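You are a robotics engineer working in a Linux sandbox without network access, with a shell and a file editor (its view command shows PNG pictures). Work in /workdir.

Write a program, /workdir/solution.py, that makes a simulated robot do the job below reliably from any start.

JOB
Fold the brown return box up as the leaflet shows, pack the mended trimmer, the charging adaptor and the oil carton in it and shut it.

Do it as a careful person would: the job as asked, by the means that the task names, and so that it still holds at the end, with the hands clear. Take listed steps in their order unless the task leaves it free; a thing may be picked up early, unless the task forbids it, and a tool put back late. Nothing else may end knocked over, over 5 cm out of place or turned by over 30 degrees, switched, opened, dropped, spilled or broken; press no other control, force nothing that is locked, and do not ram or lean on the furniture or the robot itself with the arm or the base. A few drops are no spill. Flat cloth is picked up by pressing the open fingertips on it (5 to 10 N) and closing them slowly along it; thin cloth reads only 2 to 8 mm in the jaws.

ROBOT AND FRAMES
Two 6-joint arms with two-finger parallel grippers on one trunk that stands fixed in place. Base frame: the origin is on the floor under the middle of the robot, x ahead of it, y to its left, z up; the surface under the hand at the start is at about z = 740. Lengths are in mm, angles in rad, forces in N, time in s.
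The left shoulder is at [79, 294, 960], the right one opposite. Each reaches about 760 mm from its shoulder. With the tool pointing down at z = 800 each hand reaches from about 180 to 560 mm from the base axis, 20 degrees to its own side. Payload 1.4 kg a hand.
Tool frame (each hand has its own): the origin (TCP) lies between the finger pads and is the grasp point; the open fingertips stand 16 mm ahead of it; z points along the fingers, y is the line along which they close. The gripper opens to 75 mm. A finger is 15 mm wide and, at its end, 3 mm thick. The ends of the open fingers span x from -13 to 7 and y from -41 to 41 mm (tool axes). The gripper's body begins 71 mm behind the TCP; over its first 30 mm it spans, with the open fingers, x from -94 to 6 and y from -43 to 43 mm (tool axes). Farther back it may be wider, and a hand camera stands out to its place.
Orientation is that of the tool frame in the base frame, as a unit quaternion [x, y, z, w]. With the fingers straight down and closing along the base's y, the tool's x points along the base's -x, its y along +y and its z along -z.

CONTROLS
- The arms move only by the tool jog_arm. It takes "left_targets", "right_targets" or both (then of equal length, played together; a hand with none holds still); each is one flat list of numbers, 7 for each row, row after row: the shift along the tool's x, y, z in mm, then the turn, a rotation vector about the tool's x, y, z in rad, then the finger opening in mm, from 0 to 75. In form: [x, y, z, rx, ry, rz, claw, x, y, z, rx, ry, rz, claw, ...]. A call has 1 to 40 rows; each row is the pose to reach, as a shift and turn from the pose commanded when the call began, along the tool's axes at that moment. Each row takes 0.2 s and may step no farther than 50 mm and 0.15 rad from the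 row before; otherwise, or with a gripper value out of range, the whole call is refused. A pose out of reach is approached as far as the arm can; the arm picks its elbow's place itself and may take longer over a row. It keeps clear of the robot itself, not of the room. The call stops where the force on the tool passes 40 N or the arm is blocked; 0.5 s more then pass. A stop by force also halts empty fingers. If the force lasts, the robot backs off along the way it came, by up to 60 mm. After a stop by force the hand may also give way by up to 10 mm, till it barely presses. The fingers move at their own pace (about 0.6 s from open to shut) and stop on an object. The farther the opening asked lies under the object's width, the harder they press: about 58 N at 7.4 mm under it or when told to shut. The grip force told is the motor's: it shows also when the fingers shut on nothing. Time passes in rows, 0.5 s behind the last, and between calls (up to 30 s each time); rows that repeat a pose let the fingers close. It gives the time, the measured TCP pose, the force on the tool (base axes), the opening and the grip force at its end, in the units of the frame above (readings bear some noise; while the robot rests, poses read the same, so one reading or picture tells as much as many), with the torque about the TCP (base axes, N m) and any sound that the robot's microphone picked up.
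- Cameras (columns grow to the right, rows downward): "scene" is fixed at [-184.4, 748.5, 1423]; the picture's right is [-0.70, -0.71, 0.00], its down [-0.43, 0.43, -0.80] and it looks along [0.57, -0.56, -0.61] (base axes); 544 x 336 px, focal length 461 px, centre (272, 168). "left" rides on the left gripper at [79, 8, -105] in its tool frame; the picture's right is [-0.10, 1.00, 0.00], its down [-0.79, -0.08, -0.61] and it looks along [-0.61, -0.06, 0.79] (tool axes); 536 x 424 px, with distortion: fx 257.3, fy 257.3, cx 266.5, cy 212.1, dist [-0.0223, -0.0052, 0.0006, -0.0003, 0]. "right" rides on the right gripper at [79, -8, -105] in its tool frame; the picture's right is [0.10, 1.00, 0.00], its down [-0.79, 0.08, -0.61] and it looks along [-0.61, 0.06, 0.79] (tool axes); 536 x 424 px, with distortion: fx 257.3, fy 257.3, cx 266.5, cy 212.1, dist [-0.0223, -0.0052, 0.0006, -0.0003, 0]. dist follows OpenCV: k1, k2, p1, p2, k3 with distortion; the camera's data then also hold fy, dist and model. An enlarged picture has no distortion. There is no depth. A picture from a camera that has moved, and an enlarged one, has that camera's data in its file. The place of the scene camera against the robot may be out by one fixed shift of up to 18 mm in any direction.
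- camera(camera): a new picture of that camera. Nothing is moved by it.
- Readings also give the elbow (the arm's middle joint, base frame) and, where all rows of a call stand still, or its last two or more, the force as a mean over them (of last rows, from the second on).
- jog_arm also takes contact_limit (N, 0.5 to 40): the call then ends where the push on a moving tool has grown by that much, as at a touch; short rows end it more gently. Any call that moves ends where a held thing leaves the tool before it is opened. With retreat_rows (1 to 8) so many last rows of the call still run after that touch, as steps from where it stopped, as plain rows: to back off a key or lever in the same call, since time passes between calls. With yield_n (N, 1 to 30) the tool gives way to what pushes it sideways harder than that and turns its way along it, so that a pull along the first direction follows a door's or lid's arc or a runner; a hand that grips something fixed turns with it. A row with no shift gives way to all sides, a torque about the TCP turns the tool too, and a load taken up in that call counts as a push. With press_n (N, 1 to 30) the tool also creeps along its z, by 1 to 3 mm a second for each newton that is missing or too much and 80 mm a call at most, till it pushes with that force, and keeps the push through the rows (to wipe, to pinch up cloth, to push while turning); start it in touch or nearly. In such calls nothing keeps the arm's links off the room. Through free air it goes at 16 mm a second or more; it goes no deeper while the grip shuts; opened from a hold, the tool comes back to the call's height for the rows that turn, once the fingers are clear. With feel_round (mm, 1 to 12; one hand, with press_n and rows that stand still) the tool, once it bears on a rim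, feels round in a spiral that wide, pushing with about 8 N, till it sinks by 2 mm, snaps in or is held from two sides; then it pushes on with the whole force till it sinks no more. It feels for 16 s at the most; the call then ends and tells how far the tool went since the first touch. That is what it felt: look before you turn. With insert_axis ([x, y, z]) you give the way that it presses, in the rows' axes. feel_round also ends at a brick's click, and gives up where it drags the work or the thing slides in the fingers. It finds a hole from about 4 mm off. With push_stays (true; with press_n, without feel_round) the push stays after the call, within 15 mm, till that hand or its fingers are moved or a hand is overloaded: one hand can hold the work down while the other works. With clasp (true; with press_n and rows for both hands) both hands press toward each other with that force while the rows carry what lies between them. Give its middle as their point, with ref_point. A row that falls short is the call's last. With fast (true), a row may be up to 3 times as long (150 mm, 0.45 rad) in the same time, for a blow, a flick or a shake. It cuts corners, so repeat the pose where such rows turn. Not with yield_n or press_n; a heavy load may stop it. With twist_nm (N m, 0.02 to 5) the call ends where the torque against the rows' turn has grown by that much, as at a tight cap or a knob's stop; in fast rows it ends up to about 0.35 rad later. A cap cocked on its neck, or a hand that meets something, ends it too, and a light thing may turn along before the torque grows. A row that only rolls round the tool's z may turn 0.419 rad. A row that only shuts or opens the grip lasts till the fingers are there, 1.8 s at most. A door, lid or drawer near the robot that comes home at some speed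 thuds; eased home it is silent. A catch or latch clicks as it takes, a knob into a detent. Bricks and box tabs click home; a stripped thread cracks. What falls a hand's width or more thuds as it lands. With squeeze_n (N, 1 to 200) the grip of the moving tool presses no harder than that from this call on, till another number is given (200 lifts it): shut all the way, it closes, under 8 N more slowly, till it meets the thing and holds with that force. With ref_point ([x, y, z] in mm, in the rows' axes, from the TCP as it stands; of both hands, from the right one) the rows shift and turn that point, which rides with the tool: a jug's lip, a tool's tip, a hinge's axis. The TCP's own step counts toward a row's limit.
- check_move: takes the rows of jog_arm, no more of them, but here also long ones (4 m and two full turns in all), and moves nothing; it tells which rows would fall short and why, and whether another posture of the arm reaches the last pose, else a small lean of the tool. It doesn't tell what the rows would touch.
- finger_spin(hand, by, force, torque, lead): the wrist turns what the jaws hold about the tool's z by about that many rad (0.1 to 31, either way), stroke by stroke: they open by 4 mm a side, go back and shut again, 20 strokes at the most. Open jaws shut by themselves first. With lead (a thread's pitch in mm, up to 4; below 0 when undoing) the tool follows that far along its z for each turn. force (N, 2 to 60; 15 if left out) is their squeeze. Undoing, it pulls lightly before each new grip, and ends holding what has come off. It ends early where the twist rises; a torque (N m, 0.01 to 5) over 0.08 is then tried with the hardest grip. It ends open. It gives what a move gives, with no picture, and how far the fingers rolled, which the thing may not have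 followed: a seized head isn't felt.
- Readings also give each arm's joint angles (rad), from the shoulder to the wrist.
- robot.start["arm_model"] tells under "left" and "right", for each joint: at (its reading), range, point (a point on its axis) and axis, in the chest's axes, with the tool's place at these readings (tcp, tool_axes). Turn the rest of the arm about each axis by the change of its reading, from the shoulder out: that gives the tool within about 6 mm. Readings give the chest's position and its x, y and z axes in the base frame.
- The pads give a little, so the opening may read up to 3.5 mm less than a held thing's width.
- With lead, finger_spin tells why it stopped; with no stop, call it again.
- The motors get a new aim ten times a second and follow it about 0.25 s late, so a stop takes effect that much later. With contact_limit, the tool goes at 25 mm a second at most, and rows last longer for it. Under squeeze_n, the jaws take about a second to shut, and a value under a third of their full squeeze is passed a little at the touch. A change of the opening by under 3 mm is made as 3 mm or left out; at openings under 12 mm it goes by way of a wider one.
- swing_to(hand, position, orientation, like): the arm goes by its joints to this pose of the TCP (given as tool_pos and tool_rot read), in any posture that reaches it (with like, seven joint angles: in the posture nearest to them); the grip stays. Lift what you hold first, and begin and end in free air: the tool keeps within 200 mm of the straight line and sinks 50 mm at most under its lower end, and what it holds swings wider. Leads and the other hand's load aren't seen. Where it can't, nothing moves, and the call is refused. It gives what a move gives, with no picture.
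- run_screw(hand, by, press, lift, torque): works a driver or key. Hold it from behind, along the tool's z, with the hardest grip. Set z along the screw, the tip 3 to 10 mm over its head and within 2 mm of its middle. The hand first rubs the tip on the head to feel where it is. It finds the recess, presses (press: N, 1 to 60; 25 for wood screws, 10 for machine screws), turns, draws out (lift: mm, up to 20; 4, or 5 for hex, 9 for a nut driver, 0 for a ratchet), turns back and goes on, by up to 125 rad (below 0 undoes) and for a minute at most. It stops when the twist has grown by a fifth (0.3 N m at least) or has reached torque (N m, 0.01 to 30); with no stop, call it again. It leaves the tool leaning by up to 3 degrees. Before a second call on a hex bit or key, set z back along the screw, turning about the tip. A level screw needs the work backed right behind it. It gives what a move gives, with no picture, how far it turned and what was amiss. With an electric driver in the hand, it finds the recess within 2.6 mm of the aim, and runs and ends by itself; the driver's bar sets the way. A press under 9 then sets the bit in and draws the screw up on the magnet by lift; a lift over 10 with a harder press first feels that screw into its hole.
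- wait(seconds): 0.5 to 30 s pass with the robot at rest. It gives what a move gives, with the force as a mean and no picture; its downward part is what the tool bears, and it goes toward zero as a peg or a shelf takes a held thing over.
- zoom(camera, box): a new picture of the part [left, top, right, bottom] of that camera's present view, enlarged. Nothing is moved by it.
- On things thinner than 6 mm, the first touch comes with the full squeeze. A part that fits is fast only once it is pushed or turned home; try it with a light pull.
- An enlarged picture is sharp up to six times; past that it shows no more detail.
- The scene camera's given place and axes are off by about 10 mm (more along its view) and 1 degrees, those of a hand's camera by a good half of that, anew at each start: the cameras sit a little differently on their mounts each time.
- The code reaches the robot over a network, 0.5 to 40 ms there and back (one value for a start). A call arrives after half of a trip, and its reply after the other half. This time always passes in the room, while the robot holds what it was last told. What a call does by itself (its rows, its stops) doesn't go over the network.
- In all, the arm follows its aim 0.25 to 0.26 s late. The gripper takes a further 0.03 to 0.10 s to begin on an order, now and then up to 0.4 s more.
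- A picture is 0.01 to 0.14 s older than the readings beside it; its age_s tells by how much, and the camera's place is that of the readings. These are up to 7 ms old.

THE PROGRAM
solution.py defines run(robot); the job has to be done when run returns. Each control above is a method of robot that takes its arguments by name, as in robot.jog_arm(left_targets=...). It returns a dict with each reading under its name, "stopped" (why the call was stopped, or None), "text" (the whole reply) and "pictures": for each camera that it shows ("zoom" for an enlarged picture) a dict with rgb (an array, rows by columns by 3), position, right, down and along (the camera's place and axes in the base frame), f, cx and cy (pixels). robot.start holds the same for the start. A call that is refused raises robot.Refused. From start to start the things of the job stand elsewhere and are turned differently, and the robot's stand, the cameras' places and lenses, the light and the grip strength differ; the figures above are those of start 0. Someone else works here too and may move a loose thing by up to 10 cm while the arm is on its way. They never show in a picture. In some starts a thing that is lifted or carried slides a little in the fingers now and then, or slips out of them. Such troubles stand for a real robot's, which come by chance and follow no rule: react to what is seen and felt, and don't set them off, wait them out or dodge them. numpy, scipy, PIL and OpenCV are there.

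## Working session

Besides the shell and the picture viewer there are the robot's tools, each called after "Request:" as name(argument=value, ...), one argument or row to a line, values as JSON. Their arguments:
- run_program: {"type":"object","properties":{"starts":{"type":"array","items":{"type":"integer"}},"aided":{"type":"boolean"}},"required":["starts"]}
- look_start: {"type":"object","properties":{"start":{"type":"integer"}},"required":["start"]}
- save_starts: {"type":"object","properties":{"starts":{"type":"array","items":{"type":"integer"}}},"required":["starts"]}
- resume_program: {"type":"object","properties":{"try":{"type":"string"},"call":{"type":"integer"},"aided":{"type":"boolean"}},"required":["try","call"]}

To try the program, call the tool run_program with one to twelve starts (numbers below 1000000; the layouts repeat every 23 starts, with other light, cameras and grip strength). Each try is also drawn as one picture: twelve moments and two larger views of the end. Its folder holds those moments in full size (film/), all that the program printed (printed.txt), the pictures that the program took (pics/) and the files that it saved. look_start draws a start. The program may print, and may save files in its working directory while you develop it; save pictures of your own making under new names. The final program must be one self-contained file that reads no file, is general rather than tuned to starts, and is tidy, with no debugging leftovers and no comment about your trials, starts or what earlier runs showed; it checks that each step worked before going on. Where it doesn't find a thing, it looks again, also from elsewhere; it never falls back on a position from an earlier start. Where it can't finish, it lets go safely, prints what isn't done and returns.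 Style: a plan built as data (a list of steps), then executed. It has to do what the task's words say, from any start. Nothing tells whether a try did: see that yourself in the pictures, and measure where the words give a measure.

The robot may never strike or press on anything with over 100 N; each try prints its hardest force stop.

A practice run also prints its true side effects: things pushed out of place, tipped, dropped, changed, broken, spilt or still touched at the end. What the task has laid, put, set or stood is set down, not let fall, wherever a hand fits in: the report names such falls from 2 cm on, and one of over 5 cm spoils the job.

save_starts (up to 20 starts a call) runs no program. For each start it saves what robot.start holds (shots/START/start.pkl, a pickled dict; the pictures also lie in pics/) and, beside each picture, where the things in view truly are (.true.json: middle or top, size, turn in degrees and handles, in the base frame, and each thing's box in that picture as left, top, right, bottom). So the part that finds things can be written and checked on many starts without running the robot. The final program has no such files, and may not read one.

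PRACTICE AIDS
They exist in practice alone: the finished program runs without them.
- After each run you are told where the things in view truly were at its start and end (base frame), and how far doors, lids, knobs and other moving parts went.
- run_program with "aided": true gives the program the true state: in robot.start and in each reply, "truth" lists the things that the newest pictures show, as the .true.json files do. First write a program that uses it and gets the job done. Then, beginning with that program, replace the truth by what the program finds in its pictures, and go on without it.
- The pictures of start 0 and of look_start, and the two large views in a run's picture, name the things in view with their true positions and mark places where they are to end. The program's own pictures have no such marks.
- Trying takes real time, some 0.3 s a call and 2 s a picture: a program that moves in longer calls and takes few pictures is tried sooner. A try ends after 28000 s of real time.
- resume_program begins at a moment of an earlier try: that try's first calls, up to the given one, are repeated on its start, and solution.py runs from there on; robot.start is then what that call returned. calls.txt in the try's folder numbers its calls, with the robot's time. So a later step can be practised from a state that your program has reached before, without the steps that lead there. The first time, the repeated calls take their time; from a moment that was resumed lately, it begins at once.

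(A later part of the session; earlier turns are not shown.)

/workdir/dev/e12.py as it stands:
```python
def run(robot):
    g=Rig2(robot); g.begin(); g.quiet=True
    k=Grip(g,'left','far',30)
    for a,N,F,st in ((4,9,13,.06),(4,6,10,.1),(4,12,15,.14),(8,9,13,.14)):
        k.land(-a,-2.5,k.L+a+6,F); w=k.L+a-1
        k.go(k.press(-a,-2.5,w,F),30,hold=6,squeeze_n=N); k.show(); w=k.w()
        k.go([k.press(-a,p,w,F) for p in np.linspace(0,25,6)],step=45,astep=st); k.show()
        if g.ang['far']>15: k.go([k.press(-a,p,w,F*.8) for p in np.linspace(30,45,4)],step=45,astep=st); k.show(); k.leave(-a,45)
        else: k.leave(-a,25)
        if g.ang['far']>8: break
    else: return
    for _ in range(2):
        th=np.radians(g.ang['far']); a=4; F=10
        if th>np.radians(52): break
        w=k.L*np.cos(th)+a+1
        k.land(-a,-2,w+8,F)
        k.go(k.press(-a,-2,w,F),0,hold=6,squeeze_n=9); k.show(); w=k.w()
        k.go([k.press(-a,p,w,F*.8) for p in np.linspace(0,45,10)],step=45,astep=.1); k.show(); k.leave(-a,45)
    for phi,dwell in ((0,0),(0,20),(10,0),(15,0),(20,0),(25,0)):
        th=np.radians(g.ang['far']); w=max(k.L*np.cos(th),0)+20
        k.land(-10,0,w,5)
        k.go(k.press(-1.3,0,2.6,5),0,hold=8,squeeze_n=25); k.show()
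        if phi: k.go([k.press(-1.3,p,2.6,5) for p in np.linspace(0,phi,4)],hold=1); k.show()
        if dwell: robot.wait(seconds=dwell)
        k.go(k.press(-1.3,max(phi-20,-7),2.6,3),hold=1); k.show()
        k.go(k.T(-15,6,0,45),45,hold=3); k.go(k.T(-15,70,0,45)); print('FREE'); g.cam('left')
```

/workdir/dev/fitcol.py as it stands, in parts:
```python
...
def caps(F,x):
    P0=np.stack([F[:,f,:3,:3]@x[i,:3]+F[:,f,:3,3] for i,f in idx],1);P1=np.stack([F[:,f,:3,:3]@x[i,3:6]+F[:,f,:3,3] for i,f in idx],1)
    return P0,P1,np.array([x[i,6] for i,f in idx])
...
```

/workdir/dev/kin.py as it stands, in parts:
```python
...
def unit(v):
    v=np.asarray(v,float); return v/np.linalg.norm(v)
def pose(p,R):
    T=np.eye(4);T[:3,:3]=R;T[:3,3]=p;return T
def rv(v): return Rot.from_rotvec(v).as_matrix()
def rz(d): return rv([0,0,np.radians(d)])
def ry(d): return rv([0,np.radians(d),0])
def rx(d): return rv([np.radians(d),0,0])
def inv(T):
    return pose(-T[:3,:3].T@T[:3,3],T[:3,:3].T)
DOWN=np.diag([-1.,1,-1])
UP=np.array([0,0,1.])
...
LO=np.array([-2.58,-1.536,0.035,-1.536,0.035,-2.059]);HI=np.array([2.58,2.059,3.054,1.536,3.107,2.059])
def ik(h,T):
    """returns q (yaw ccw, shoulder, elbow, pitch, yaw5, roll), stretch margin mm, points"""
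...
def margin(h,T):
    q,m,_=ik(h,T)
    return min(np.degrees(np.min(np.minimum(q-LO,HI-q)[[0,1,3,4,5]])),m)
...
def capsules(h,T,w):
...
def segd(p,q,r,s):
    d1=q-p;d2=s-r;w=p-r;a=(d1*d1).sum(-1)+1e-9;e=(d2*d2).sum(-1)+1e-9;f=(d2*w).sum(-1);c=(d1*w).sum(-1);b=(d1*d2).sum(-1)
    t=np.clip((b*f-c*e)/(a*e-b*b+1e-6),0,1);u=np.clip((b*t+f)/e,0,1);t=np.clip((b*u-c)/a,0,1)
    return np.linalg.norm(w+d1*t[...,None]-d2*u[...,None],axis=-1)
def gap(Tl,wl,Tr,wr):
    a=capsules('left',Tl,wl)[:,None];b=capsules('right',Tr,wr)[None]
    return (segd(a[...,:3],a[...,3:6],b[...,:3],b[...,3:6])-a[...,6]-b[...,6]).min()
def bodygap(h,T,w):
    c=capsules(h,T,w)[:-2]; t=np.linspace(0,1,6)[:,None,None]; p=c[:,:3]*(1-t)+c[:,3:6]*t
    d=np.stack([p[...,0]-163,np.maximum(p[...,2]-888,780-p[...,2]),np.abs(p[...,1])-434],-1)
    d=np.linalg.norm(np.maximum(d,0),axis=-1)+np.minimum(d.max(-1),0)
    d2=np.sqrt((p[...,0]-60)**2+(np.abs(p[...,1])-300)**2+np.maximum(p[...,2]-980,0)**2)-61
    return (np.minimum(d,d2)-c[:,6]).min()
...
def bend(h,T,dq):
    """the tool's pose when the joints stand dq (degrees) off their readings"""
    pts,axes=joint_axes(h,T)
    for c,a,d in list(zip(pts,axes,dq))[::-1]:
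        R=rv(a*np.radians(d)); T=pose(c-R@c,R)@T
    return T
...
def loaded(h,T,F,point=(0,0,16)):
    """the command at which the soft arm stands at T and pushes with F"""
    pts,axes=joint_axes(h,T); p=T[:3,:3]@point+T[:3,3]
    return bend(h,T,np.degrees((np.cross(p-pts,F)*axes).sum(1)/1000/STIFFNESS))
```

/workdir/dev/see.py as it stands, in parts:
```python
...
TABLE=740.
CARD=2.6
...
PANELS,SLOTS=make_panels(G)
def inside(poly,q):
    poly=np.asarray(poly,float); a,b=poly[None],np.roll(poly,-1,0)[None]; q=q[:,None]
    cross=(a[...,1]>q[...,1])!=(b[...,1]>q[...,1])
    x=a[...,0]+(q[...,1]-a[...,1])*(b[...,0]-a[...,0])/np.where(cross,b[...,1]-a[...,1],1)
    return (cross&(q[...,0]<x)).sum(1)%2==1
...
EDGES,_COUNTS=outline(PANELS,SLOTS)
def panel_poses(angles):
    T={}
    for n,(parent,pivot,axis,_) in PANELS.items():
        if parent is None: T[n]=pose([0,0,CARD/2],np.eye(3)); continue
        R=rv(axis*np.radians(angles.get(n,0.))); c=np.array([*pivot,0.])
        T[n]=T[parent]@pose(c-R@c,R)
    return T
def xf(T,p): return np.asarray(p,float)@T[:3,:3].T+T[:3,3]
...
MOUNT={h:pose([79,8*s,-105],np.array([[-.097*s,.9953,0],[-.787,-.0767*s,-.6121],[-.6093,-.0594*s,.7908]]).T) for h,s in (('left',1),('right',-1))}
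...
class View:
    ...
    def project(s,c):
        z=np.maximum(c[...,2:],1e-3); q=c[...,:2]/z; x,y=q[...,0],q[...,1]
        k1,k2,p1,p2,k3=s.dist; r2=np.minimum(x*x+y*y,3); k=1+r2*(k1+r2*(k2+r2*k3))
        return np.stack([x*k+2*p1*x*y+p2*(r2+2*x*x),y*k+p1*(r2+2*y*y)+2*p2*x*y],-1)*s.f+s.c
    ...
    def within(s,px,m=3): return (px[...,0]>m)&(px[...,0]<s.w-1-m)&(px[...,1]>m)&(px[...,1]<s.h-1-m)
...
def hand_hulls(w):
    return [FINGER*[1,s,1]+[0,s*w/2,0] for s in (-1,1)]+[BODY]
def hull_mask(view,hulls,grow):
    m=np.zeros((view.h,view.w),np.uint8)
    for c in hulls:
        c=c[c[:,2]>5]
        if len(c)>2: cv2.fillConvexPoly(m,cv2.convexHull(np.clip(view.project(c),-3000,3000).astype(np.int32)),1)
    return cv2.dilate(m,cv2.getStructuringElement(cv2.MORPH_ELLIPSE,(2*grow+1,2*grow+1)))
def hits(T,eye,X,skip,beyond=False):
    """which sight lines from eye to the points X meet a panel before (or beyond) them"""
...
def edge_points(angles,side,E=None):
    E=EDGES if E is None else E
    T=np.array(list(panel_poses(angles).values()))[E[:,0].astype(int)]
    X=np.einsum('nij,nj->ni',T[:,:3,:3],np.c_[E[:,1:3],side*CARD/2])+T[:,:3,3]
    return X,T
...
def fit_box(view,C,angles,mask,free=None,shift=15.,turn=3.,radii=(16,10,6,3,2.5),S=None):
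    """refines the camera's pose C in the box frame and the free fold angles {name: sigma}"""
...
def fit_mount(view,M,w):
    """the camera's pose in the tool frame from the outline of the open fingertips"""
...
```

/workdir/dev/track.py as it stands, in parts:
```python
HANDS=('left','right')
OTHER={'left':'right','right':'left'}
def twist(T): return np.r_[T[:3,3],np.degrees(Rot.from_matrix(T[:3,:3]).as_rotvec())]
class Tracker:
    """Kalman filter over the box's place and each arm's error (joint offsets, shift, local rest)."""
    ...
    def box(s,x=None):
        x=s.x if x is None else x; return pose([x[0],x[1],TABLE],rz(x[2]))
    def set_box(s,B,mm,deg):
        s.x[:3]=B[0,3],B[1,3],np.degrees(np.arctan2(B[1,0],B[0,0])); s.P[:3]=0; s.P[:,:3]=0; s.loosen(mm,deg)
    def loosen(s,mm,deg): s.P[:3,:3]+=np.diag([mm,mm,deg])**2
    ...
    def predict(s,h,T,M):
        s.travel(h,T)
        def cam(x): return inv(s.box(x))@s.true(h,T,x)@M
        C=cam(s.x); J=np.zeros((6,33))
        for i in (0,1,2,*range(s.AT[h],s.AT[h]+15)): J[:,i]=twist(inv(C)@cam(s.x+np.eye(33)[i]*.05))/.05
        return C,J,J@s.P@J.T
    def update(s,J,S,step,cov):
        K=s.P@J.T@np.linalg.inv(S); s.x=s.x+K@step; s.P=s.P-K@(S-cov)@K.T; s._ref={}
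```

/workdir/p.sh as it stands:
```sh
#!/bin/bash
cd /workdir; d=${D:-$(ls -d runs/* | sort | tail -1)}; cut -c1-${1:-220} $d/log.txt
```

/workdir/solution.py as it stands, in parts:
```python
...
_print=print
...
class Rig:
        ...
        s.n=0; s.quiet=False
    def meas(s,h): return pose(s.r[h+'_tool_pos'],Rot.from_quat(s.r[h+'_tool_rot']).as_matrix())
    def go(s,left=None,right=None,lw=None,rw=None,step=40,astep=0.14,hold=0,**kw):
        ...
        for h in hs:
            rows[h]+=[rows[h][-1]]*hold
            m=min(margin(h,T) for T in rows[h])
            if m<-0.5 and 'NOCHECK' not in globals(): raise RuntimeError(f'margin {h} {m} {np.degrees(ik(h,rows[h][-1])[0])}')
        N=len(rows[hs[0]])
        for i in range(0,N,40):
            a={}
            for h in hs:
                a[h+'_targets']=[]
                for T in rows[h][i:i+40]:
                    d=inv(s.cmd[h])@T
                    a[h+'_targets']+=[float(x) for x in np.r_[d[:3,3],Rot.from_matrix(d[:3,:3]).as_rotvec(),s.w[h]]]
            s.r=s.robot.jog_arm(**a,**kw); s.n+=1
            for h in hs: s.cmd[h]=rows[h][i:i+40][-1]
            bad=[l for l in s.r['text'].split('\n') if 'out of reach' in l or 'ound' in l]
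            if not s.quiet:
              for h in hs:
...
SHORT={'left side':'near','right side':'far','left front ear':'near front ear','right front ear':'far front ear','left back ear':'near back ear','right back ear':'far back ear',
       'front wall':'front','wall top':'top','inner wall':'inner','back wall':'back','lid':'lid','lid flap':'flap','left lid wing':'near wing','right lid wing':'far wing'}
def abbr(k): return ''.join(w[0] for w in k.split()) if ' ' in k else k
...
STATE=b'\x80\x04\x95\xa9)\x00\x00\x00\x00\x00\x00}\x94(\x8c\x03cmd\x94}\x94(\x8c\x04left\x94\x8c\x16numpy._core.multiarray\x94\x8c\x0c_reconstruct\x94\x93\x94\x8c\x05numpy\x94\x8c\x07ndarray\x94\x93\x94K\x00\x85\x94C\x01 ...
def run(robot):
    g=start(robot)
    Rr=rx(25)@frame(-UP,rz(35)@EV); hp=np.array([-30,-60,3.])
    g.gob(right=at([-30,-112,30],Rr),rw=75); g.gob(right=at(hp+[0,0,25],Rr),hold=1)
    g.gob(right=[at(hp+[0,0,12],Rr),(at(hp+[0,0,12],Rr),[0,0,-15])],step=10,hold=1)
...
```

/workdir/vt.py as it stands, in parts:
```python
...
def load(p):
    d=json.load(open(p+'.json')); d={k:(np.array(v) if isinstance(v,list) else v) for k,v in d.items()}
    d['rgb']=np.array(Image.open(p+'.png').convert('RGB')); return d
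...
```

Request:
resume_program(
  try="025_start3",
  call=133,
  aided=true,
)

```text
start 3: the program crashed; ended at 161 s after 6 calls; force stops 0; side effects: return box is still touched; return box right side is still touched; picture: runs/027_start3/film.png
truly, at the start (base frame, mm): brown return box middle [354.0, 88.0, 741.0], turned -1.0 degrees; mended trimmer middle [530.0, -230.0, 752.0], turned 141.0 degrees; brown return box inside top [354.0, 90.0, 743.0], turned -1.0 degrees; charging adaptor middle [224.0, -325.0, 752.0], turned -150.0 degrees; oil carton middle [383.0, -392.0, 752.0], turned -143.0 degrees; brown return box left front ear middle [224.0, -21.0, 741.0], turned to -0.0 degrees (shut 90.0, open 0.0); brown return box left side middle [227.0, 91.0, 741.0], turned to 0.0 degrees (shut 90.0, open 0.0); brown return box front wall middle [351.0, -24.0, 741.0], turned to -0.0 degrees (shut 90.0, open 0.0); brown return box wall top middle [351.0, -53.0, 741.0], turned to -0.0 degrees (shut 90.0, open 0.0); brown return box inner wall middle [350.0, -81.0, 741.0], turned to -0.0 degrees (shut 90.0, open 0.0); brown return box left back ear middle [230.0, 203.0, 741.0], turned to 0.0 degrees (shut 90.0, open 0.0); brown return box back wall middle [357.0, 200.0, 741.0], turned to -0.0 degrees (shut 90.0, open 0.0); brown return box right front ear middle [478.0, -28.0, 741.0], turned to -0.0 degrees (shut 90.0, open 0.0); brown return box right side middle [481.0, 85.0, 741.0], turned to 0.0 degrees (shut 90.0, open 0.0); brown return box right back ear middle [484.0, 196.0, 741.0], turned to 0.0 degrees (shut 90.0, open 0.0); brown return box left lid wing middle [243.0, 314.0, 741.0], turned to 0.0 degrees (shut 90.0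, open 0.0)
truly, at the end (base frame, mm): brown return box middle [350.0, 86.0, 742.0], turned -4.0 degrees; mended trimmer middle [530.0, -230.0, 752.0], turned 141.0 degrees; brown return box inside top [350.0, 88.0, 743.0], turned -4.0 degrees; charging adaptor middle [224.0, -325.0, 752.0], turned -150.0 degrees; oil carton middle [383.0, -392.0, 752.0], turned -143.0 degrees; brown return box right side middle [446.0, 80.0, 767.0], turned to 102.5 degrees (shut 90.0, open 0.0); brown return box front wall middle [342.0, -26.0, 741.0], turned to 0.0 degrees (shut 90.0, open 0.0); brown return box right back ear middle [454.0, 191.0, 766.0], turned to 0.1 degrees (shut 90.0, open 0.0); brown return box wall top middle [340.0, -54.0, 742.0], turned to 0.5 degrees (shut 90.0, open 0.0); brown return box left front ear middle [215.0, -17.0, 742.0], turned to 0.2 degrees (shut 90.0, open 0.0); brown return box left side middle [223.0, 95.0, 742.0], turned to 0.6 degrees (shut 90.0, open 0.0); brown return box inner wall middle [338.0, -83.0, 742.0], turned to 0.1 degrees (shut 90.0, open 0.0); brown return box right front ear middle [438.0, -33.0, 766.0], turned to -0.0 degrees (shut 90.0, open 0.0); brown return box back wall middle [358.0, 198.0, 742.0], turned to -0.0 degrees (shut 90.0, open 0.0); brown return box left back ear middle [231.0, 207.0, 742.0], turned to 0.2 degrees (shut 90.0, open 0.0); brown return box right lid wing middle [482.0, 300.0, 742.0], turned to 0.0 degrees (shut 90.0, open 0.0)
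truly, parts that move: brown return box left front ear turns from 90 (shut) to 0 (open) degrees: -0 at the start, -0 to 0.2 on the way, 0.2 at the end; brown return box left side turns from 90 (shut) to 0 (open) degrees: 0 at the start, 0 to 0.6 on the way, 0.6 at the end; brown return box front wall turns from 90 (shut) to 0 (open) degrees: -0 at the start, -0 to -0 on the way, 0 at the end; brown return box wall top turns from 90 (shut) to 0 (open) degrees: -0 at the start, -0 to 0.5 on the way, 0.5 at the end; brown return box inner wall turns from 90 (shut) to 0 (open) degrees: -0 at the start, -0 to 0.1 on the way, 0.1 at the end; brown return box left back ear turns from 90 (shut) to 0 (open) degrees: 0 at the start, 0 to 0.3 on the way, 0.2 at the end; brown return box back wall turns from 90 (shut) to 0 (open) degrees: -0 at the start, -0 to -0 on the way, -0 at the end; brown return box right front ear turns from 90 (shut) to 0 (open) degrees: -0 at the start, -0 to -0 on the way, -0 at the end
Traceback (most recent call last):
  File "solution.py", line 541, in run
    g.gob(left=[arc(t,.09*(t-55)) for t in np.linspace(60,135,9)]+[arc(top,F)],hold=2,step=15); g.cam('left')
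    ~~~~~^^^^^^^^^^^^^^^^^^^^^^^^^^^^^^^^^^^^^^^^^^^^^^^^^^^^^^^^^^^^^^^^^^^^^^^^^^^^^^^^^^^^^
  File "solution.py", line 465, in gob
    q=s.quiet; s.quiet=True; r=s.go(s.B('left',left),s.B('right',right),**kw); s.quiet=q
                               ~~~~^^^^^^^^^^^^^^^^^^^^^^^^^^^^^^^^^^^^^^^^^^
  File "solution.py", line 142, in go
    if bad and any('reach' in l for l in bad): raise RuntimeError(str(bad))
                                               ^^^^^^^^^^^^^^^^^^^^^^^^^^^^
RuntimeError: ['left hand out of reach, approached as far as the arm can: row 9 (row 9: the arm would meet the other arm; short by 4.0 mm and 0.0 rad)']
```

```bash
cd /workdir; ./p.sh 130
```

```text
12 l tip [150.1   9.7  96.7] lag [ 0.1 -0.2  6.7] F [ 3.3 -1.   0.3] w 0.0 
13 l tip [152.5   6.7  38. ] lag [ 2.4 -3.2  8. ] F [ 4.3 -1.2  0.5] w 0.0 
```

```bash
cd /workdir; cat > dev/cell.py <<'EOF'
from collections import namedtuple
from itertools import product
EU,EV=np.eye(3)[:2]
TIP=(1.5,0,16)
Way=namedtuple('Way','T w F at',defaults=(None,TIP))
class Trouble(Exception):
    pass
def frame(z,y):
    z=unit(z); y=unit(np.asarray(y,float)-z*(z@y)); return np.c_[np.cross(y,z),y,z]
def placed(p,R,at=TIP): return pose(np.asarray(p,float)-R@np.asarray(at,float),R)
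def shifted(T,d): return pose(T[:3,3]+d,T[:3,:3])
def raised(way,z): return Way(shifted(way.T,UP*z),way.w,None,way.at)
def between(A,B,t):
    d=inv(A)@B; return A@pose(d[:3,3]*t,rv(Rot.from_matrix(d[:3,:3]).as_rotvec()*t))
def panel_grid(poly,pitch=11.):
    poly=np.array(poly,float); lo,hi=poly.min(0)+.5,poly.max(0)-.5
    q=np.stack(np.meshgrid(*[np.linspace(a,b,int((b-a)/pitch)+2) for a,b in zip(lo,hi)]),-1).reshape(-1,2)
    q=q[inside(poly,q)]; return np.c_[q,np.zeros(len(q))]
GRID={n:panel_grid(p[3]) for n,p in PANELS.items()}
def card_points(angles):
    X=np.concatenate([xf(T,GRID[n]) for n,T in panel_poses(angles).items()]); return X[X[:,2]>8]
BULK=np.array([[-80,36,-86,-8,36,-86,15],[-80,-36,-86,-8,-36,-86,15],[-80,0,-86,-8,0,-86,15],[82,-10,-118,82,10,-118,22]],float)
def bulk(T): return np.c_[xf(T,BULK[:,:3]),xf(T,BULK[:,3:6]),BULK[:,6]]
def point_gap(caps,X):
    if not len(X): return 99.
    a,d=caps[:,None,:3],caps[:,None,3:6]-caps[:,None,:3]; t=np.clip(((X-a)*d).sum(-1)/(d*d).sum(-1),0,1)
    return (np.linalg.norm(X-a-d*t[...,None],axis=-1)-caps[:,None,6]).min()
def arm_gap(a,b):
    a,b=a[...,:,None,:],b[...,None,:,:]
    return (segd(a[...,:3],a[...,3:6],b[...,:3],b[...,3:6])-a[...,6]-b[...,6]).min()
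PARK={'left':[pose([290,400,930],rz(15)@DOWN),pose([200,520,960],rz(50)@DOWN)],'right':[pose([300,-290,930],DOWN),pose([200,-500,960],rz(-50)@DOWN)]}
JOINT_SIGN=np.array([1,1,1,1,1,1])
Fit=namedtuple('Fit','score caps')
class Cell:
    def __init__(s,robot):
        s.robot=robot; s.r=robot.start; s.K=Tracker(); s.mount=dict(MOUNT); s.cast={}; s.mounted=set()
        s.cmd={h:s.read(h) for h in HANDS}; s.w={h:75. for h in HANDS}; s.angles={}; s.things=np.zeros((0,3))
    def read(s,h): return pose(s.r[h+'_tool_pos'],Rot.from_quat(s.r[h+'_tool_rot']).as_matrix())
    def true(s,h): return s.K.true(h,s.read(h))
    def inbox(s,h): return inv(s.K.box())@s.true(h)
    def width(s,h): return s.r[h+'_width']
    def command(s,h,way):
        B=s.K.box(); T=s.K.read(h,B@way.T)
        return T if way.F is None else loaded(h,T,B[:3,:3]@way.F,way.at)
    def play(s,goals,step=40.,turn=.14,rest=0,**options):
        """goals: {hand: [(commanded pose, opening)]}"""
        rows={h:[] for h in goals}; last=dict(s.cmd)
        for k in range(max(map(len,goals.values()))):
            to={h:g[min(k,len(g)-1)] for h,g in goals.items()}; d=np.array([twist(inv(last[h])@to[h][0]) for h in to])
            n=int(max(np.linalg.norm(d[:,:3],axis=1).max()/step,np.radians(np.linalg.norm(d[:,3:],axis=1).max())/turn))+1
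            for h,(T,w) in to.items():
                rows[h]+=[(between(last[h],T,(i+1)/n),w) for i in range(n)]; last[h]=T
        for h in rows: rows[h]+=rows[h][-1:]*rest
        for i in range(0,len(rows[h]),40):
            part={h:r[i:i+40] for h,r in rows.items()}
            for h in part:
                d=[(twist(inv(s.cmd[h])@T),w) for T,w in part[h]]
                options[h+'_targets']=[float(x) for t,w in d for x in (*t[:3],*np.radians(t[3:]),np.clip(w,0,75))]
            s.r=s.robot.jog_arm(**options)
            for h in part: s.cmd[h],s.w[h]=part[h][-1]
            if s.r['stopped'] or 'out of reach' in s.r['text']:
                for h in (HANDS if s.r['stopped'] else part): s.cmd[h]=s.read(h)
                return False
        return True
    def move(s,h,*ways,**options): return s.play({h:[(s.command(h,w),w.w) for w in ways]},**options)
    def move_both(s,ways,**options): return s.play({h:[(s.command(h,w),w.w) for w in ways[h]] for h in ways},**options)
    def obstacles(s,angles=None):
        return np.r_[xf(s.K.box(),card_points({**s.angles,**(angles or {})})),s.things]
    def room(s,h,T,w,X,fingers=False):
        """the least spare room, in mm, of one arm at T (base frame), and its capsules"""
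        q,reach,_=ik(h,T); caps=capsules(h,T,w); body=np.r_[caps[0 if fingers else 4:],bulk(T)]
        joints=np.degrees(np.minimum(q-LO,HI-q)[[0,1,3,4,5]].min())
        if min(joints,reach)<0: return min(joints*3,reach)-20,caps
        floor=(np.minimum(body[:,2],body[:,5])-body[:,6]).min()-TABLE
        return min(3*joints-15,reach-8,bodygap(h,T,w)-8,floor-6,point_gap(body,X)-6),caps
    def rate(s,h,ways,X):
        B=s.K.box(); score,caps=99.,[]
        for way in ways:
            T=B@way.T; r,c=s.room(h,T,way.w,X); score=min(score,r); caps.append(c)
            if score<-15: break
            if way.F is not None:
                T=loaded(h,T,B[:3,:3]@way.F,way.at); score=min(score,3*margin(h,T)-9,bodygap(h,T,way.w)-4); caps.append(capsules(h,T,way.w))
        return Fit(score,np.array(caps))
    def ranked(s,options,X,enough=25.,keep=12):
        """options: (hand, ways, cost, note); the best by spare room less cost"""
        out=[]
        for o in sorted(options,key=lambda o:o[2]):
            if len(out)>=keep and enough-o[2]<=out[keep-1][0]: break
            f=s.rate(o[0],o[1],X)
            if f.score>-8: out.append((min(f.score,enough)-o[2],f,o)); out.sort(key=lambda e:-e[0])
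        return out[:keep]
    def parks(s,h): return [(h,[Way(inv(s.K.box())@T,75)],3.*i,None) for i,T in enumerate(PARK[h])]
    def choose(s,work,helper=None,angles=None,keep=12):
        """the best pair of a working hand's way and the other hand's (parked if there is no helper)"""
        X=s.obstacles(angles); best=(-99,None,None); work=s.ranked(work,X,keep=keep)
        other={h:s.ranked([o for o in helper if o[0]==h] if helper else s.parks(h),X,keep=5*keep) for h in {OTHER[o[0]] for _,_,o in work}}
        for value,f,o in work:
            for value2,f2,o2 in other[OTHER[o[0]]]:
                if min(f.score,f2.score,25)-o[2]-o2[2]<=best[0]: continue
                room=min(f.score,f2.score,arm_gap(f.caps[:,None],f2.caps[None])-10,25)
                if room>-8 and room-o[2]-o2[2]>best[0]: best=(room-o[2]-o2[2],o,o2); s.spare=room
        if best[1] is None: raise Trouble('the arms do not reach there')
        return best[1:]
    def swing(s,h,A,B,lift,n=10):
        dq=np.degrees(ik(h,B)[0]-ik(h,A)[0])*JOINT_SIGN; out=[]
        for t in np.arange(1,n+1)/n:
            T=bend(h,A,dq*t); z=A[2,3]*(1-t)+B[2,3]*t+lift*min(1,3*t,3*(1-t))
            out.append(shifted(T,UP*max(z-T[2,3],0)))
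        return out[:-1]+[B]
    def travel(s,ways):
        """both hands through free air to these ways"""
        X=s.obstacles(); goal={h:s.command(h,w) for h,w in ways.items()}; a={h:s.cmd[h] for h in HANDS}; b={**a,**goal}; best=(-1e9,None)
        stages=[[b]]+[[{**a,h:b[h]},b] for h in HANDS]
        for h in HANDS:
            o=OTHER[h]; stages+=[[{**a,h:P},{h:P,o:b[o]},b] for P in PARK[h]]
        for lift,via in product((0,60,120),stages):
            path={h:[] for h in HANDS}
            for p,q in zip([a]+via,via):
                far=max(np.abs(ik(h,p[h])[0]-ik(h,q[h])[0]).max() for h in HANDS); n=int(far/.11)+2
                for h in HANDS: path[h]+=s.swing(h,p[h],q[h],lift*(p[h] is not q[h]),n)
            rooms=[]
            for L,R in zip(path['left'],path['right']):
                (r1,c1),(r2,c2)=[s.room(h,T,75,X,True) for h,T in zip(HANDS,(L,R))]; rooms.append((r1,r2,arm_gap(c1,c2)-10))
            rooms=np.array(rooms); spare=(rooms-np.minimum(np.minimum(rooms[0],rooms[-1])-3,8)).min()
            if spare>best[0]: best=(spare,path)
            if spare>=0: break
        if best[0]<-12: raise Trouble('no free way for the arms')
        return s.play({h:[(T,ways[h].w if h in ways else s.w[h]) for T in best[1][h]] for h in HANDS},step=45,rest=1)
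    def settle(s,h,way,within=1.,tries=3,axes=(1,1,1)):
        """moves there and takes out the arm's lag; returns the command's offset"""
        off=np.zeros(3); s.move(h,way,rest=1)
        for _ in range(tries):
            e=(xf(way.T,way.at)-xf(s.inbox(h),way.at))*axes
            if np.linalg.norm(e)<within: break
            off+=e; s.move(h,way._replace(T=shifted(way.T,off)),rest=1)
        return off
    def picture(s,h): return s.robot.camera(camera=h)['pictures'][h]
    def hidden(s,h,view):
        m=hull_mask(view,[xf(inv(s.mount[h]),c) for c in hand_hulls(s.width(h))],5)
        o=OTHER[h]; T=inv(s.true(h)@s.mount[h]); To=s.true(o); hulls=[xf(T@To,c) for c in hand_hulls(s.width(o))]
        cube=np.array(list(product((-.8,.8),repeat=3)))
        hulls+=[xf(T,np.r_[c[:3]+cube*c[6],c[3:6]+cube*c[6]]) for c in capsules(o,To,s.width(o))[6:]]
        return m|hull_mask(view,hulls,10)
    def view(s,h):
        view=View(s.picture(h),s.cast.get(h)); s.cast.setdefault(h,view.cast)
        if h not in s.mounted and s.width(h)>70:
            M,quality,_=fit_mount(view,MOUNT[h],75)
            if quality>.85: s.mount[h]=M; s.mounted.add(h)
        view.mask=s.hidden(h,view); return view
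    def look(s,h,free=None):
        view=s.view(h); C,J,S=s.K.predict(h,s.read(h),s.mount[h]); R=np.clip(2*np.sqrt(np.trace(S[:3,:3])),6,30)
        C,angles,info=fit_box(view,C,s.angles,view.mask,free,radii=[x for x in (30,22,16,10,6,3,2.5) if x<=R*1.3],S=S)
        ok=info['good']>max(15,.45*info['seen']); s.last=(view,C,angles,info)
        if ok: s.K.update(J,S,info['x'][:6],info['cov'][:6,:6]); s.angles=angles
        return ok
EOF
cat > dev/debug.py <<'EOF'
import pickle,threading,os,_thread,sys,time
from PIL import Image
_LOG=open('log.txt','w',buffering=1); _print=print
def print(*a): _print(*a,file=_LOG)
np.set_printoptions(precision=1,suppress=True,linewidth=200)
def watchdog(sec):
    def bark(): print('WATCHDOG'); _thread.interrupt_main()
    for t in (threading.Timer(sec,bark),threading.Timer(sec+20,lambda:os._exit(1))): t.daemon=True; t.start()
SHORT={'left side':'near','right side':'far','left front ear':'near front ear','right front ear':'far front ear','left back ear':'near back ear','right back ear':'far back ear',
       'front wall':'front','wall top':'top','inner wall':'inner','back wall':'back','lid':'lid','lid flap':'flap','left lid wing':'near wing','right lid wing':'far wing'}
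def abbr(k): return ''.join(w[0] for w in k.split()) if ' ' in k else k
USE_TRUTH=True
class Dev(Cell):
    tb=None; verbose=False; npic=0
    def picture(s,h):
        r=s.robot.camera(camera=h); s.truth(r); s.npic+=1; return r['pictures'][h]
    def truth(s,r):
        s.seen={}
        if 'truth' not in r: return
        t=r['truth']; t=t['things'] if isinstance(t,dict) else t
        s.T={x['name'].replace('brown return box','').strip():x for x in t}
        s.seen={SHORT.get(k,k):x['now'] for k,x in s.T.items() if 'now' in x}; s.tb=s.T.get('',s.tb)
        if USE_TRUTH: s.angles.update(s.seen)
    def tell(s):
        b=s.tb; return (f"box {b['centre'][0]:.0f},{b['centre'][1]:.0f},{b['centre'][2]-740:.0f} y{b['yaw']:.0f} t{b['tilt']} " if b else '')+' '.join(f'{abbr(k)}={a}' for k,a in s.seen.items() if abs(a)>1.5)
    def peek(s,cam='scene',note=''):
        s.picture(cam); print('  PEEK',note,'t%.0f'%s.r['time'],s.tell())
    def look(s,h,free=None):
        ok=Cell.look(s,h,free); i=s.last[3]
        if s.verbose or not ok: print('  look',h[0],'ok' if ok else 'BAD',i['good'],i['seen'],'est',s.K.x[:3],'|',s.tell())
        return ok
    def play(s,goals,**k):
        ok=Cell.play(s,goals,**k); bad=[l for l in s.r['text'].split('\n') if 'ound' in l or 'lick' in l or 'hud' in l or 'reach' in l]
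        if not ok or bad: print('  STOP' if not ok else '  NOTE','t%.0f'%s.r['time'],s.r['stopped'],bad)
        return ok
    def show(s,h,note='',at=TIP):
        m=s.inbox(h); print('   ',note,h[0],'tip',xf(m,at),'z',m[:3,2].round(2).tolist(),'F',s.K.box()[:3,:3].T@s.r[h+'_contact_force'],'w',s.width(h),'grip',s.r[h+'_finger_force'])
    def choose(s,*a,**k):
        t=time.time(); o=Cell.choose(s,*a,**k); print('  plan',o[0][0],o[0][3],'|',o[1][3],'spare %.0f'%s.spare,'%.1fs'%(time.time()-t)); return o
    def mark(s,name):
        s.r=s.robot.wait(seconds=.5); d={k:v for k,v in s.__dict__.items() if k not in('robot','r','K','last')}; d['K']=s.K.__dict__
        pickle.dump(d,open(f'state_{name}.pkl','wb')); print('MARK',name,'%.1f'%s.r['time'])
    def snap(s,name):
        view,C,angles,info=s.last; Image.fromarray(draw(view,C,angles,view.mask,info,1)).save(f'fit_{name}.png')
def begin(robot,limit=1200):
    watchdog(limit); c=Dev(robot)
    if 'STATE' in globals():
        d=pickle.loads(STATE); c.K.__dict__.update(d.pop('K')); c.__dict__.update(d); return c
    c.peek(); b=c.tb; c.K.set_box(pose([*b['centre'][:2],740],rz(b['yaw'])),3,1); Bi=rz(-b['yaw'])
    c.travel({'left':Way(pose([-20,90,170],Bi@rz(-20)@DOWN),75),'right':Way(pose([-30,-190,170],Bi@rx(15)@rz(35)@DOWN),75)})
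    c.look('left'); c.look('right'); print('mounted',c.mounted); return c
def draw(view,C,angles,mask=None,info=None,sc=2):
    im=np.clip(view.rgb*130/np.percentile(view.lum,85),0,255).astype(np.uint8); im=cv2.resize(im,None,fx=sc,fy=sc,interpolation=cv2.INTER_CUBIC)
    if mask is not None:
        cs,_=cv2.findContours(cv2.resize(mask,None,fx=sc,fy=sc),cv2.RETR_LIST,cv2.CHAIN_APPROX_NONE); cv2.drawContours(im,cs,-1,(80,80,255),1)
    X,T=edge_points(angles,np.zeros(len(EDGES))); side=np.sign(((C[:3,3]-X)*T[:,:3,2]).sum(1)); X,_=edge_points(angles,side)
    c=xf(inv(C),X); vis=(c[:,2]>20)&~hits(panel_poses(angles),C[:3,3],X,EDGES[:,0]); p=view.project(c[vis])
    for a in p[view.within(p,0)]: cv2.circle(im,tuple(np.round((a+.5)*sc-.5).astype(int)),1,(0,255,255),-1)
    if info and 'pts' in info:
        for a,w,r in zip(*info['pts']):
            if w<=0 or abs(r)>1.2: cv2.circle(im,tuple(np.round((a+.5)*sc-.5).astype(int)),1,(255,0,0),-1)
    return im
EOF
cat > dev/acts.py <<'EOF'
KEEP=.53
SPRING=2.1e-5
Crease=namedtuple('Crease','name point out reach length spots')
CREASES={c.name:c for c in (
    Crease('far',np.array([101.5,0,0]),EU,51.5,166,(0,30,-30,60,-60)),
    Crease('near',np.array([-101.5,0,0]),-EU,51.5,166,(0,30,-30,60,-60)),
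    Crease('inner',np.array([0,-137.7,0]),-EV,55.5,198,(0,20,-20)),
    Crease('flap',np.array([0,301,0]),EV,42.3,184,(0,30,-30,60,-60)),
    Crease('far wing',np.array([97.5,0,0]),EU,42.5,150,(205,235,262)),
    Crease('near wing',np.array([-97.5,0,0]),-EU,42.5,150,(205,235,262)))}
def spot(crease,along): return crease.point+np.abs(np.cross(UP,crease.out))*along
def pinch_way(crease,along,side,tilt,roll,w,height=CARD+.4,press=None,inset=4.):
    """the inner fingertip beside the crease, the jaws across it"""
    a=np.radians(roll); R=frame(crease.out*np.sin(a)-UP*np.cos(a),side*crease.out)@ry(-tilt)
    at=(1.5 if tilt==0 else 7 if tilt>0 else -4,-side*w/2,16)
    return Way(placed(spot(crease,along)-crease.out*inset+UP*height,R,at),w,None if press is None else -UP*press,at)
def lift_edge(c,name,roll=46):
    """pinches a flat panel between its edge and its crease and rolls the hand, so that the edge stays up"""
    crease=CREASES[name]; span=crease.reach*np.cos(np.radians(c.angles.get(name,0)))+4; options=[]
    for h,along,side,tilt in product(HANDS,crease.spots,(1,-1),(0,12,-12,24,-24,34,-34)):
        ways=[pinch_way(crease,along,side,tilt,r,span,z,F) for r,z,F in ((roll,3,10),(-2.5,3,13),(-2.5,70,None),(roll/2,3,12))]
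        options.append((h,ways,abs(tilt)*.4+crease.spots.index(along)*.7,(along,side,tilt)))
    (h,_,_,grip),(o,(park,),_,_)=c.choose(options)
    def way(roll,w,z=CARD+.4,F=None,inset=4.): return pinch_way(crease,*grip,roll,w,z,F,inset)
    dip=-2.5/np.cos(np.radians(grip[2])); wide=span+6
    c.travel({h:way(dip,wide,70),o:park}); c.K.loosen(3,.7); c.look(h)
    c.move(h,way(dip,wide,12),rest=1); c.look(h); off=c.settle(h,way(dip,wide,9),axes=(1,1,0))
    c.move(h,way(dip,wide)._replace(T=shifted(way(dip,wide).T,off)),way(dip,wide,F=13),step=8,rest=1); c.show(h,'down',way(dip,wide).at)
    c.move(h,way(dip,span-1,F=13)._replace(w=15),rest=6,squeeze_n=9); w=c.width(h); c.show(h,'shut',way(dip,w).at)
    c.move(h,*[way(r,w,F=13 if r<26 else 10.5)._replace(w=15) for r in np.linspace(0,roll,10)],turn=.06); w=c.width(h); c.show(h,'rolled',way(dip,w).at); c.peek(h)
    c.move(h,way(roll,w,CARD+1)._replace(w=15),step=15); c.move(h,way(roll,75,5,inset=12),rest=2)
    c.move(h,way(0,75,8,inset=12),way(0,75,75,inset=12)); c.K.loosen(2,.5); c.look(h); print('LIFTED',c.tell())
def holds(points,press=15.):
    """ways for a hand to hold the blank down with its open fingertips"""
    options=[]
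    for h,(i,p),yaw,lean in product(HANDS,enumerate(points),range(-150,181,30),(0,20,-20,38,-38)):
        at=(1.5 if lean==0 else 7 if lean>0 else -4,0,16); way=Way(placed([*p,CARD+.4],rz(yaw)@DOWN@ry(-lean),at),75,-UP*press,at)
        options.append((h,[way,raised(way,85)],i*1.5+abs(lean)*.08,(p,yaw,lean)))
    return options
def hold_down(c,h,way): c.move(h,raised(way,8),step=30); c.move(h,raised(way,0),way,step=8,rest=1)
def let_up(c,h,way): c.move(h,raised(way,0),step=15); c.move(h,raised(way,85))
def crease_moment(crease,angle,kept): return SPRING*crease.length*max(min(angle-kept,max((1-KEEP)*angle,26)),0)*1000
def push_way(crease,along,R,angle,kept,extra=0.,overlap=12.):
    """the shut fingers against the outside of a panel that stands at this angle"""
    a=np.radians(angle); radial=crease.out*np.cos(a)+UP*np.sin(a); normal=UP*np.cos(a)-crease.out*np.sin(a)
    outline=np.array(list(product((-4,7),(-3,3),(16,))),float); hinge=spot(crease,along)+UP*CARD/2-normal*CARD/2; M=crease_moment(crease,angle,kept)
    lean=(outline-TIP)@R.T; lead=(lean@(normal if angle>90 else -crease.out)).max()
    if angle<=90:
        p=hinge+radial*crease.reach+crease.out*(lead+1.5)-UP*overlap; p[2]=max(p[2],4-lean[:,2].min())
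        F=-crease.out*max(M/crease.reach/np.sin(a),np.interp(angle,(45,80),(4.5,2)))
    else:
        p=hinge+radial*(crease.reach-overlap)-normal*lead; d=normal*np.where(np.abs(UP)>0,1,np.interp(angle,(115,150),(1,0)))
        F=d/(d@normal)*(M/(crease.reach-overlap)+extra)
    return Way(placed(p,R),0,F)
def flatten(c,name,peaks,points):
    """sweeps a raised panel over onto its neighbour while the other hand holds the blank"""
    crease=CREASES[name]; kept=c.angles[name]; options=[]; heading=np.degrees(np.arctan2(crease.out[1],crease.out[0]))
    for h,along,yaw,lean,back in product(HANDS,crease.spots,(0,30,-30,60,-60,90,-90),(0,18,-18,32,-32),(0,12,-12)):
        R=rv(crease.out*np.radians(lean))@rv(np.cross(crease.out,UP)*np.radians(back))@rz(heading+yaw)@DOWN
        ways=[push_way(crease,along,R,a,kept) for a in (kept,160,90)]
        options.append((h,ways+[raised(ways[0],70)],abs(lean)*.1+abs(back)*.4+crease.spots.index(along)*.7+(yaw%90>0)*3,(along,yaw,lean,back)))
    (h,ways,_,(along,*_)),(o,(hold,over),_,_)=c.choose(options,holds(points),{name:90},keep=20); R=ways[0].T[:3,:3]
    def start():
        way=push_way(crease,along,R,kept,kept); return Way(shifted(way.T,crease.out*9),0)
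    c.travel({h:raised(start(),60),o:over}); c.K.loosen(3,.7); c.look(o); hold_down(c,o,hold); c.K.loosen(1,.3); c.look(h)
    for peak,extra in peaks:
        c.settle(h,start(),2.); c.show(h,'start')
        c.move(h,*[push_way(crease,along,R,a,kept) for a in np.arange(kept,min(peak,140),8)],push_way(crease,along,R,peak,kept,extra),step=12,rest=2)
        c.show(h,'over'); c.peek(o); kept=max(kept,KEEP*c.angles[name])
        c.move(h,*[push_way(crease,along,R,a,kept) for a in np.arange(min(peak,140),kept+8,-10)],start(),raised(start(),45),step=25)
        c.K.loosen(4,1.5); c.look(o); c.look(h); print('FLATTENED',c.tell()); kept=c.angles[name]
    let_up(c,o,hold)
EOF
cat > b.sh <<'EOF'
#!/bin/bash
cd /workdir/dev; cat kin.py see.py track.py cell.py acts.py debug.py "$@" > ../solution.py; python3 -m py_compile ../solution.py
EOF
cat > dry.py <<'EOF'
import sys,os,pickle,numpy as np
from vt import trueB,truth
s_=int(sys.argv[1]); src=open('/workdir/solution.py').read(); start_=pickle.load(open(f'shots/{s_}/start.pkl','rb')); truth_=truth(s_)
os.makedirs('tmp/dry',exist_ok=True); os.chdir('tmp/dry'); N={}; exec(src,N); N['print']=print; globals().update({k:v for k,v in N.items() if k not in('print','truth')})
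if len(sys.argv)>2: truth_['']['centre'][:2]=map(float,sys.argv[2:4]); truth_['']['yaw']=float(sys.argv[4])
class Mock:
    def __init__(m): m.start=dict(start_); m.r=dict(start_,stopped=None,text=''); m.n=0
    def T(m,h): return pose(m.r[h+'_tool_pos'],Rot.from_quat(m.r[h+'_tool_rot']).as_matrix())
    def put(m,h,T,w): m.r[h+'_tool_pos']=T[:3,3]; m.r[h+'_tool_rot']=Rot.from_matrix(T[:3,:3]).as_quat(); m.r[h+'_width']=w
    def jog_arm(m,**k):
        m.n+=1; T0={h:m.T(h) for h in HANDS}; T=dict(T0); w={h:m.r[h+'_width'] for h in HANDS}; rows={h:np.reshape(k[h+'_targets'],(-1,7)) for h in HANDS if h+'_targets' in k}; worst=[99,99,99]
        for i in range(len(list(rows.values())[0])):
            for h in rows: r=rows[h][i]; T[h]=T0[h]@pose(r[:3],rv(r[3:6])); w[h]=r[6]
            worst=np.minimum(worst,[gap(T['left'],w['left'],T['right'],w['right']),min(bodygap(h,T[h],w[h]) for h in rows),min(margin(h,T[h]) for h in rows)])
        if worst[0]<6 or worst[1]<4 or worst[2]<2:
            f=sys._getframe().f_back
            while f.f_back and f.f_code.co_name in('play','move','move_both','settle'): f=f.f_back
            print('!!!',f.f_code.co_name,src.split('\n')[f.f_lineno-1].strip()[:70],'| gap,body,margin',worst.round())
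        m.r=dict(m.r)
        for h in HANDS: m.put(h,T[h],w[h] if 'squeeze_n' not in k else 46)
        return m.r
    def wait(m,**k): return m.r
    def zoom(m,**k): return {}
def picture(c,h): c.tb=truth_['']; c.seen={}
Dev.picture=picture; Dev.look=lambda c,h,*a,**k: picture(c,h) or True; Dev.show=lambda *a,**k:None; Dev.peek=lambda c,*a,**k:picture(c,0); Dev.snap=lambda *a:None
N['DRY']=True; M=Mock()
if 'STATE' in N:
    d=pickle.loads(N['STATE'])
    for h in HANDS: M.put(h,d['cmd'][h],d['w'][h])
    M.start=M.r
N['run'](M); print('dry ok',M.n)
EOF
cat > dev/e14.py <<'EOF'
def dry(c,**a):
    if 'DRY' in globals(): c.angles.update({k.replace('_',' '):v for k,v in a.items()})
def run(robot):
    c=begin(robot); c.verbose=True
    lift_edge(c,'near'); dry(c,near=20); c.mark('near')
    lift_edge(c,'far'); dry(c,far=20); c.mark('lifted')
    P=[(0,-50),(0,50),(0,-112),(0,112),(0,-165),(0,180)]
    flatten(c,'near',((135,0),(150,4),(160,9),(168,16)),P); dry(c,near=80); c.mark('flat1')
    flatten(c,'far',((165,12),),P); c.mark('flat2')
EOF
./b.sh e14.py; python3 - <<'EOF'
import os; os.chdir('/workdir/tmp'); exec(open('/workdir/solution.py').read())
A=pose([380,100,850],rx(10)@rz(20)@DOWN); q=ik('left',A)[0]
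for j in range(6): _print(j,np.degrees(ik('left',bend('left',A,np.eye(6)[j]*5))[0]-q))
EOF
timeout 200 python3 dry.py 9
```

```text
0 [ 5.  0. -0.  0.  0.  0.]
1 [ 0.  5. -0.  0.  0.  0.]
2 [0. 0. 5. 0. 0. 0.]
3 [0. 0. 0. 5. 0. 0.]
4 [ 0.  0. -0.  0. -5.  0.]
5 [ 0. -0.  0. -0.  0.  5.]
mounted set()
  plan left (60, 1, 0) | None spare 10 0.4s
LIFTED box 387,118,1 y-7 t0 
MARK near 0.0
  plan left (0, -1, 0) | None spare 24 0.3s
LIFTED box 387,118,1 y-7 t0 
MARK lifted 0.0
  plan left (60, -90, 0, 12) | ((0, -112), -30, -20) spare 25 2.3s
FLATTENED box 387,118,1 y-7 t0 
FLATTENED box 387,118,1 y-7 t0 
FLATTENED box 387,118,1 y-7 t0 
FLATTENED box 387,118,1 y-7 t0 
MARK flat1 0.0
  plan left (60, 0, -32, 12) | ((0, -50), 60, 20) spare 25 1.8s
FLATTENED box 387,118,1 y-7 t0 
MARK flat2 0.0
dry ok 44
```

```bash
cd /workdir; sed -i 's/JOINT_SIGN=np.array(\[1,1,1,1,1,1\])/JOINT_SIGN=np.array([1,1,1,1,-1,1])/' dev/cell.py; ./b.sh e14.py; timeout 200 python3 dry.py 9 | grep -v "^FLAT\|^MARK"
```

```text
mounted set()
  plan left (60, 1, 0) | None spare 10 0.4s
LIFTED box 387,118,1 y-7 t0 
  plan left (0, -1, 0) | None spare 24 0.3s
LIFTED box 387,118,1 y-7 t0 
  plan left (60, -90, 0, 12) | ((0, -112), -30, -20) spare 25 2.3s
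  plan left (60, 0, -32, 12) | ((0, -50), 60, 20) spare 25 1.8s
dry ok 44
```

Request:
run_program(
  starts=[9],
  aided=true,
)

```text
start 9: the program ran to its end; ended at 134 s after 83 calls; force stops 0; side effects: none; picture: runs/028_start9/film.png
truly, at the start (base frame, mm): brown return box middle [387.0, 118.0, 741.0], turned -7.0 degrees; mended trimmer middle [516.0, -151.0, 752.0], turned -147.0 degrees; brown return box inside top [387.0, 120.0, 743.0], turned -7.0 degrees; charging adaptor middle [517.0, -331.0, 752.0], turned -91.0 degrees; oil carton middle [275.0, -158.0, 752.0], turned -47.0 degrees; brown return box left side middle [261.0, 133.0, 741.0], turned to 0.0 degrees (shut 90.0, open 0.0); brown return box left front ear middle [248.0, 22.0, 741.0], turned to -0.0 degrees (shut 90.0, open 0.0); brown return box front wall middle [374.0, 7.0, 741.0], turned to -0.0 degrees (shut 90.0, open 0.0); brown return box left back ear middle [274.0, 244.0, 741.0], turned to 0.0 degrees (shut 90.0, open 0.0); brown return box wall top middle [371.0, -22.0, 741.0], turned to -0.0 degrees (shut 90.0, open 0.0); brown return box inner wall middle [367.0, -50.0, 741.0], turned to -0.0 degrees (shut 90.0, open 0.0); brown return box back wall middle [400.0, 230.0, 741.0], turned to -0.0 degrees (shut 90.0, open 0.0); brown return box right side middle [513.0, 104.0, 741.0], turned to 0.0 degrees (shut 90.0, open 0.0); brown return box right front ear middle [500.0, -8.0, 741.0], turned to -0.0 degrees (shut 90.0, open 0.0); brown return box left lid wing middle [297.0, 353.0, 741.0], turned to 0.0 degrees (shut 90.0, open 0.0); brown return box lid middle [413.0, 336.0, 741.0], turned to 0.0 degrees (shut 90.0, open 0.0)
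truly, at the end (base frame, mm): brown return box middle [388.0, 120.0, 742.0], turned -3.0 degrees; mended trimmer middle [516.0, -151.0, 752.0], turned -147.0 degrees; brown return box inside top [389.0, 122.0, 743.0], turned -3.0 degrees; charging adaptor middle [517.0, -331.0, 752.0], turned -91.0 degrees; oil carton middle [275.0, -158.0, 752.0], turned -47.0 degrees; brown return box right side middle [515.0, 114.0, 744.0], turned to 5.8 degrees (shut 90.0, open 0.0); brown return box front wall middle [383.0, 8.0, 742.0], turned to 0.0 degrees (shut 90.0, open 0.0); brown return box right back ear middle [521.0, 225.0, 744.0], turned to 0.2 degrees (shut 90.0, open 0.0); brown return box wall top middle [381.0, -21.0, 742.0], turned to -0.3 degrees (shut 90.0, open 0.0); leaflet middle [678.0, 139.0, 873.0], turned -90.0 degrees; brown return box inner wall middle [380.0, -49.0, 742.0], turned to 0.3 degrees (shut 90.0, open 0.0); brown return box left front ear middle [256.0, 15.0, 746.0], turned to 1.2 degrees (shut 90.0, open 0.0); brown return box right front ear middle [509.0, 1.0, 745.0], turned to 1.2 degrees (shut 90.0, open 0.0); brown return box left side middle [262.0, 127.0, 745.0], turned to 8.6 degrees (shut 90.0, open 0.0); brown return box back wall middle [394.0, 232.0, 742.0], turned to -0.0 degrees (shut 90.0, open 0.0); brown return box lid middle [400.0, 339.0, 742.0], turned to 0.0 degrees (shut 90.0, open 0.0)
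truly, parts that move: brown return box left side turns from 90 (shut) to 0 (open) degrees: 0 at the start, 0 to 11.1 on the way, 8.6 at the end; brown return box left front ear turns from 90 (shut) to 0 (open) degrees: -0 at the start, -0 to 1.2 on the way, 1.2 at the end; brown return box front wall turns from 90 (shut) to 0 (open) degrees: -0 at the start, -0 to 0.1 on the way, 0 at the end; brown return box left back ear turns from 90 (shut) to 0 (open) degrees: 0 at the start, 0 to 0.1 on the way, 0.1 at the end; brown return box wall top turns from 90 (shut) to 0 (open) degrees: -0 at the start, -0.3 to -0 on the way, -0.3 at the end; brown return box inner wall turns from 90 (shut) to 0 (open) degrees: -0 at the start, -0 to 0.4 on the way, 0.3 at the end; brown return box back wall turns from 90 (shut) to 0 (open) degrees: -0 at the start, -0.2 to 0.2 on the way, -0 at the end; brown return box right side turns from 90 (shut) to 0 (open) degrees: 0 at the start, 0 to 7.1 on the way, 5.8 at the end
```

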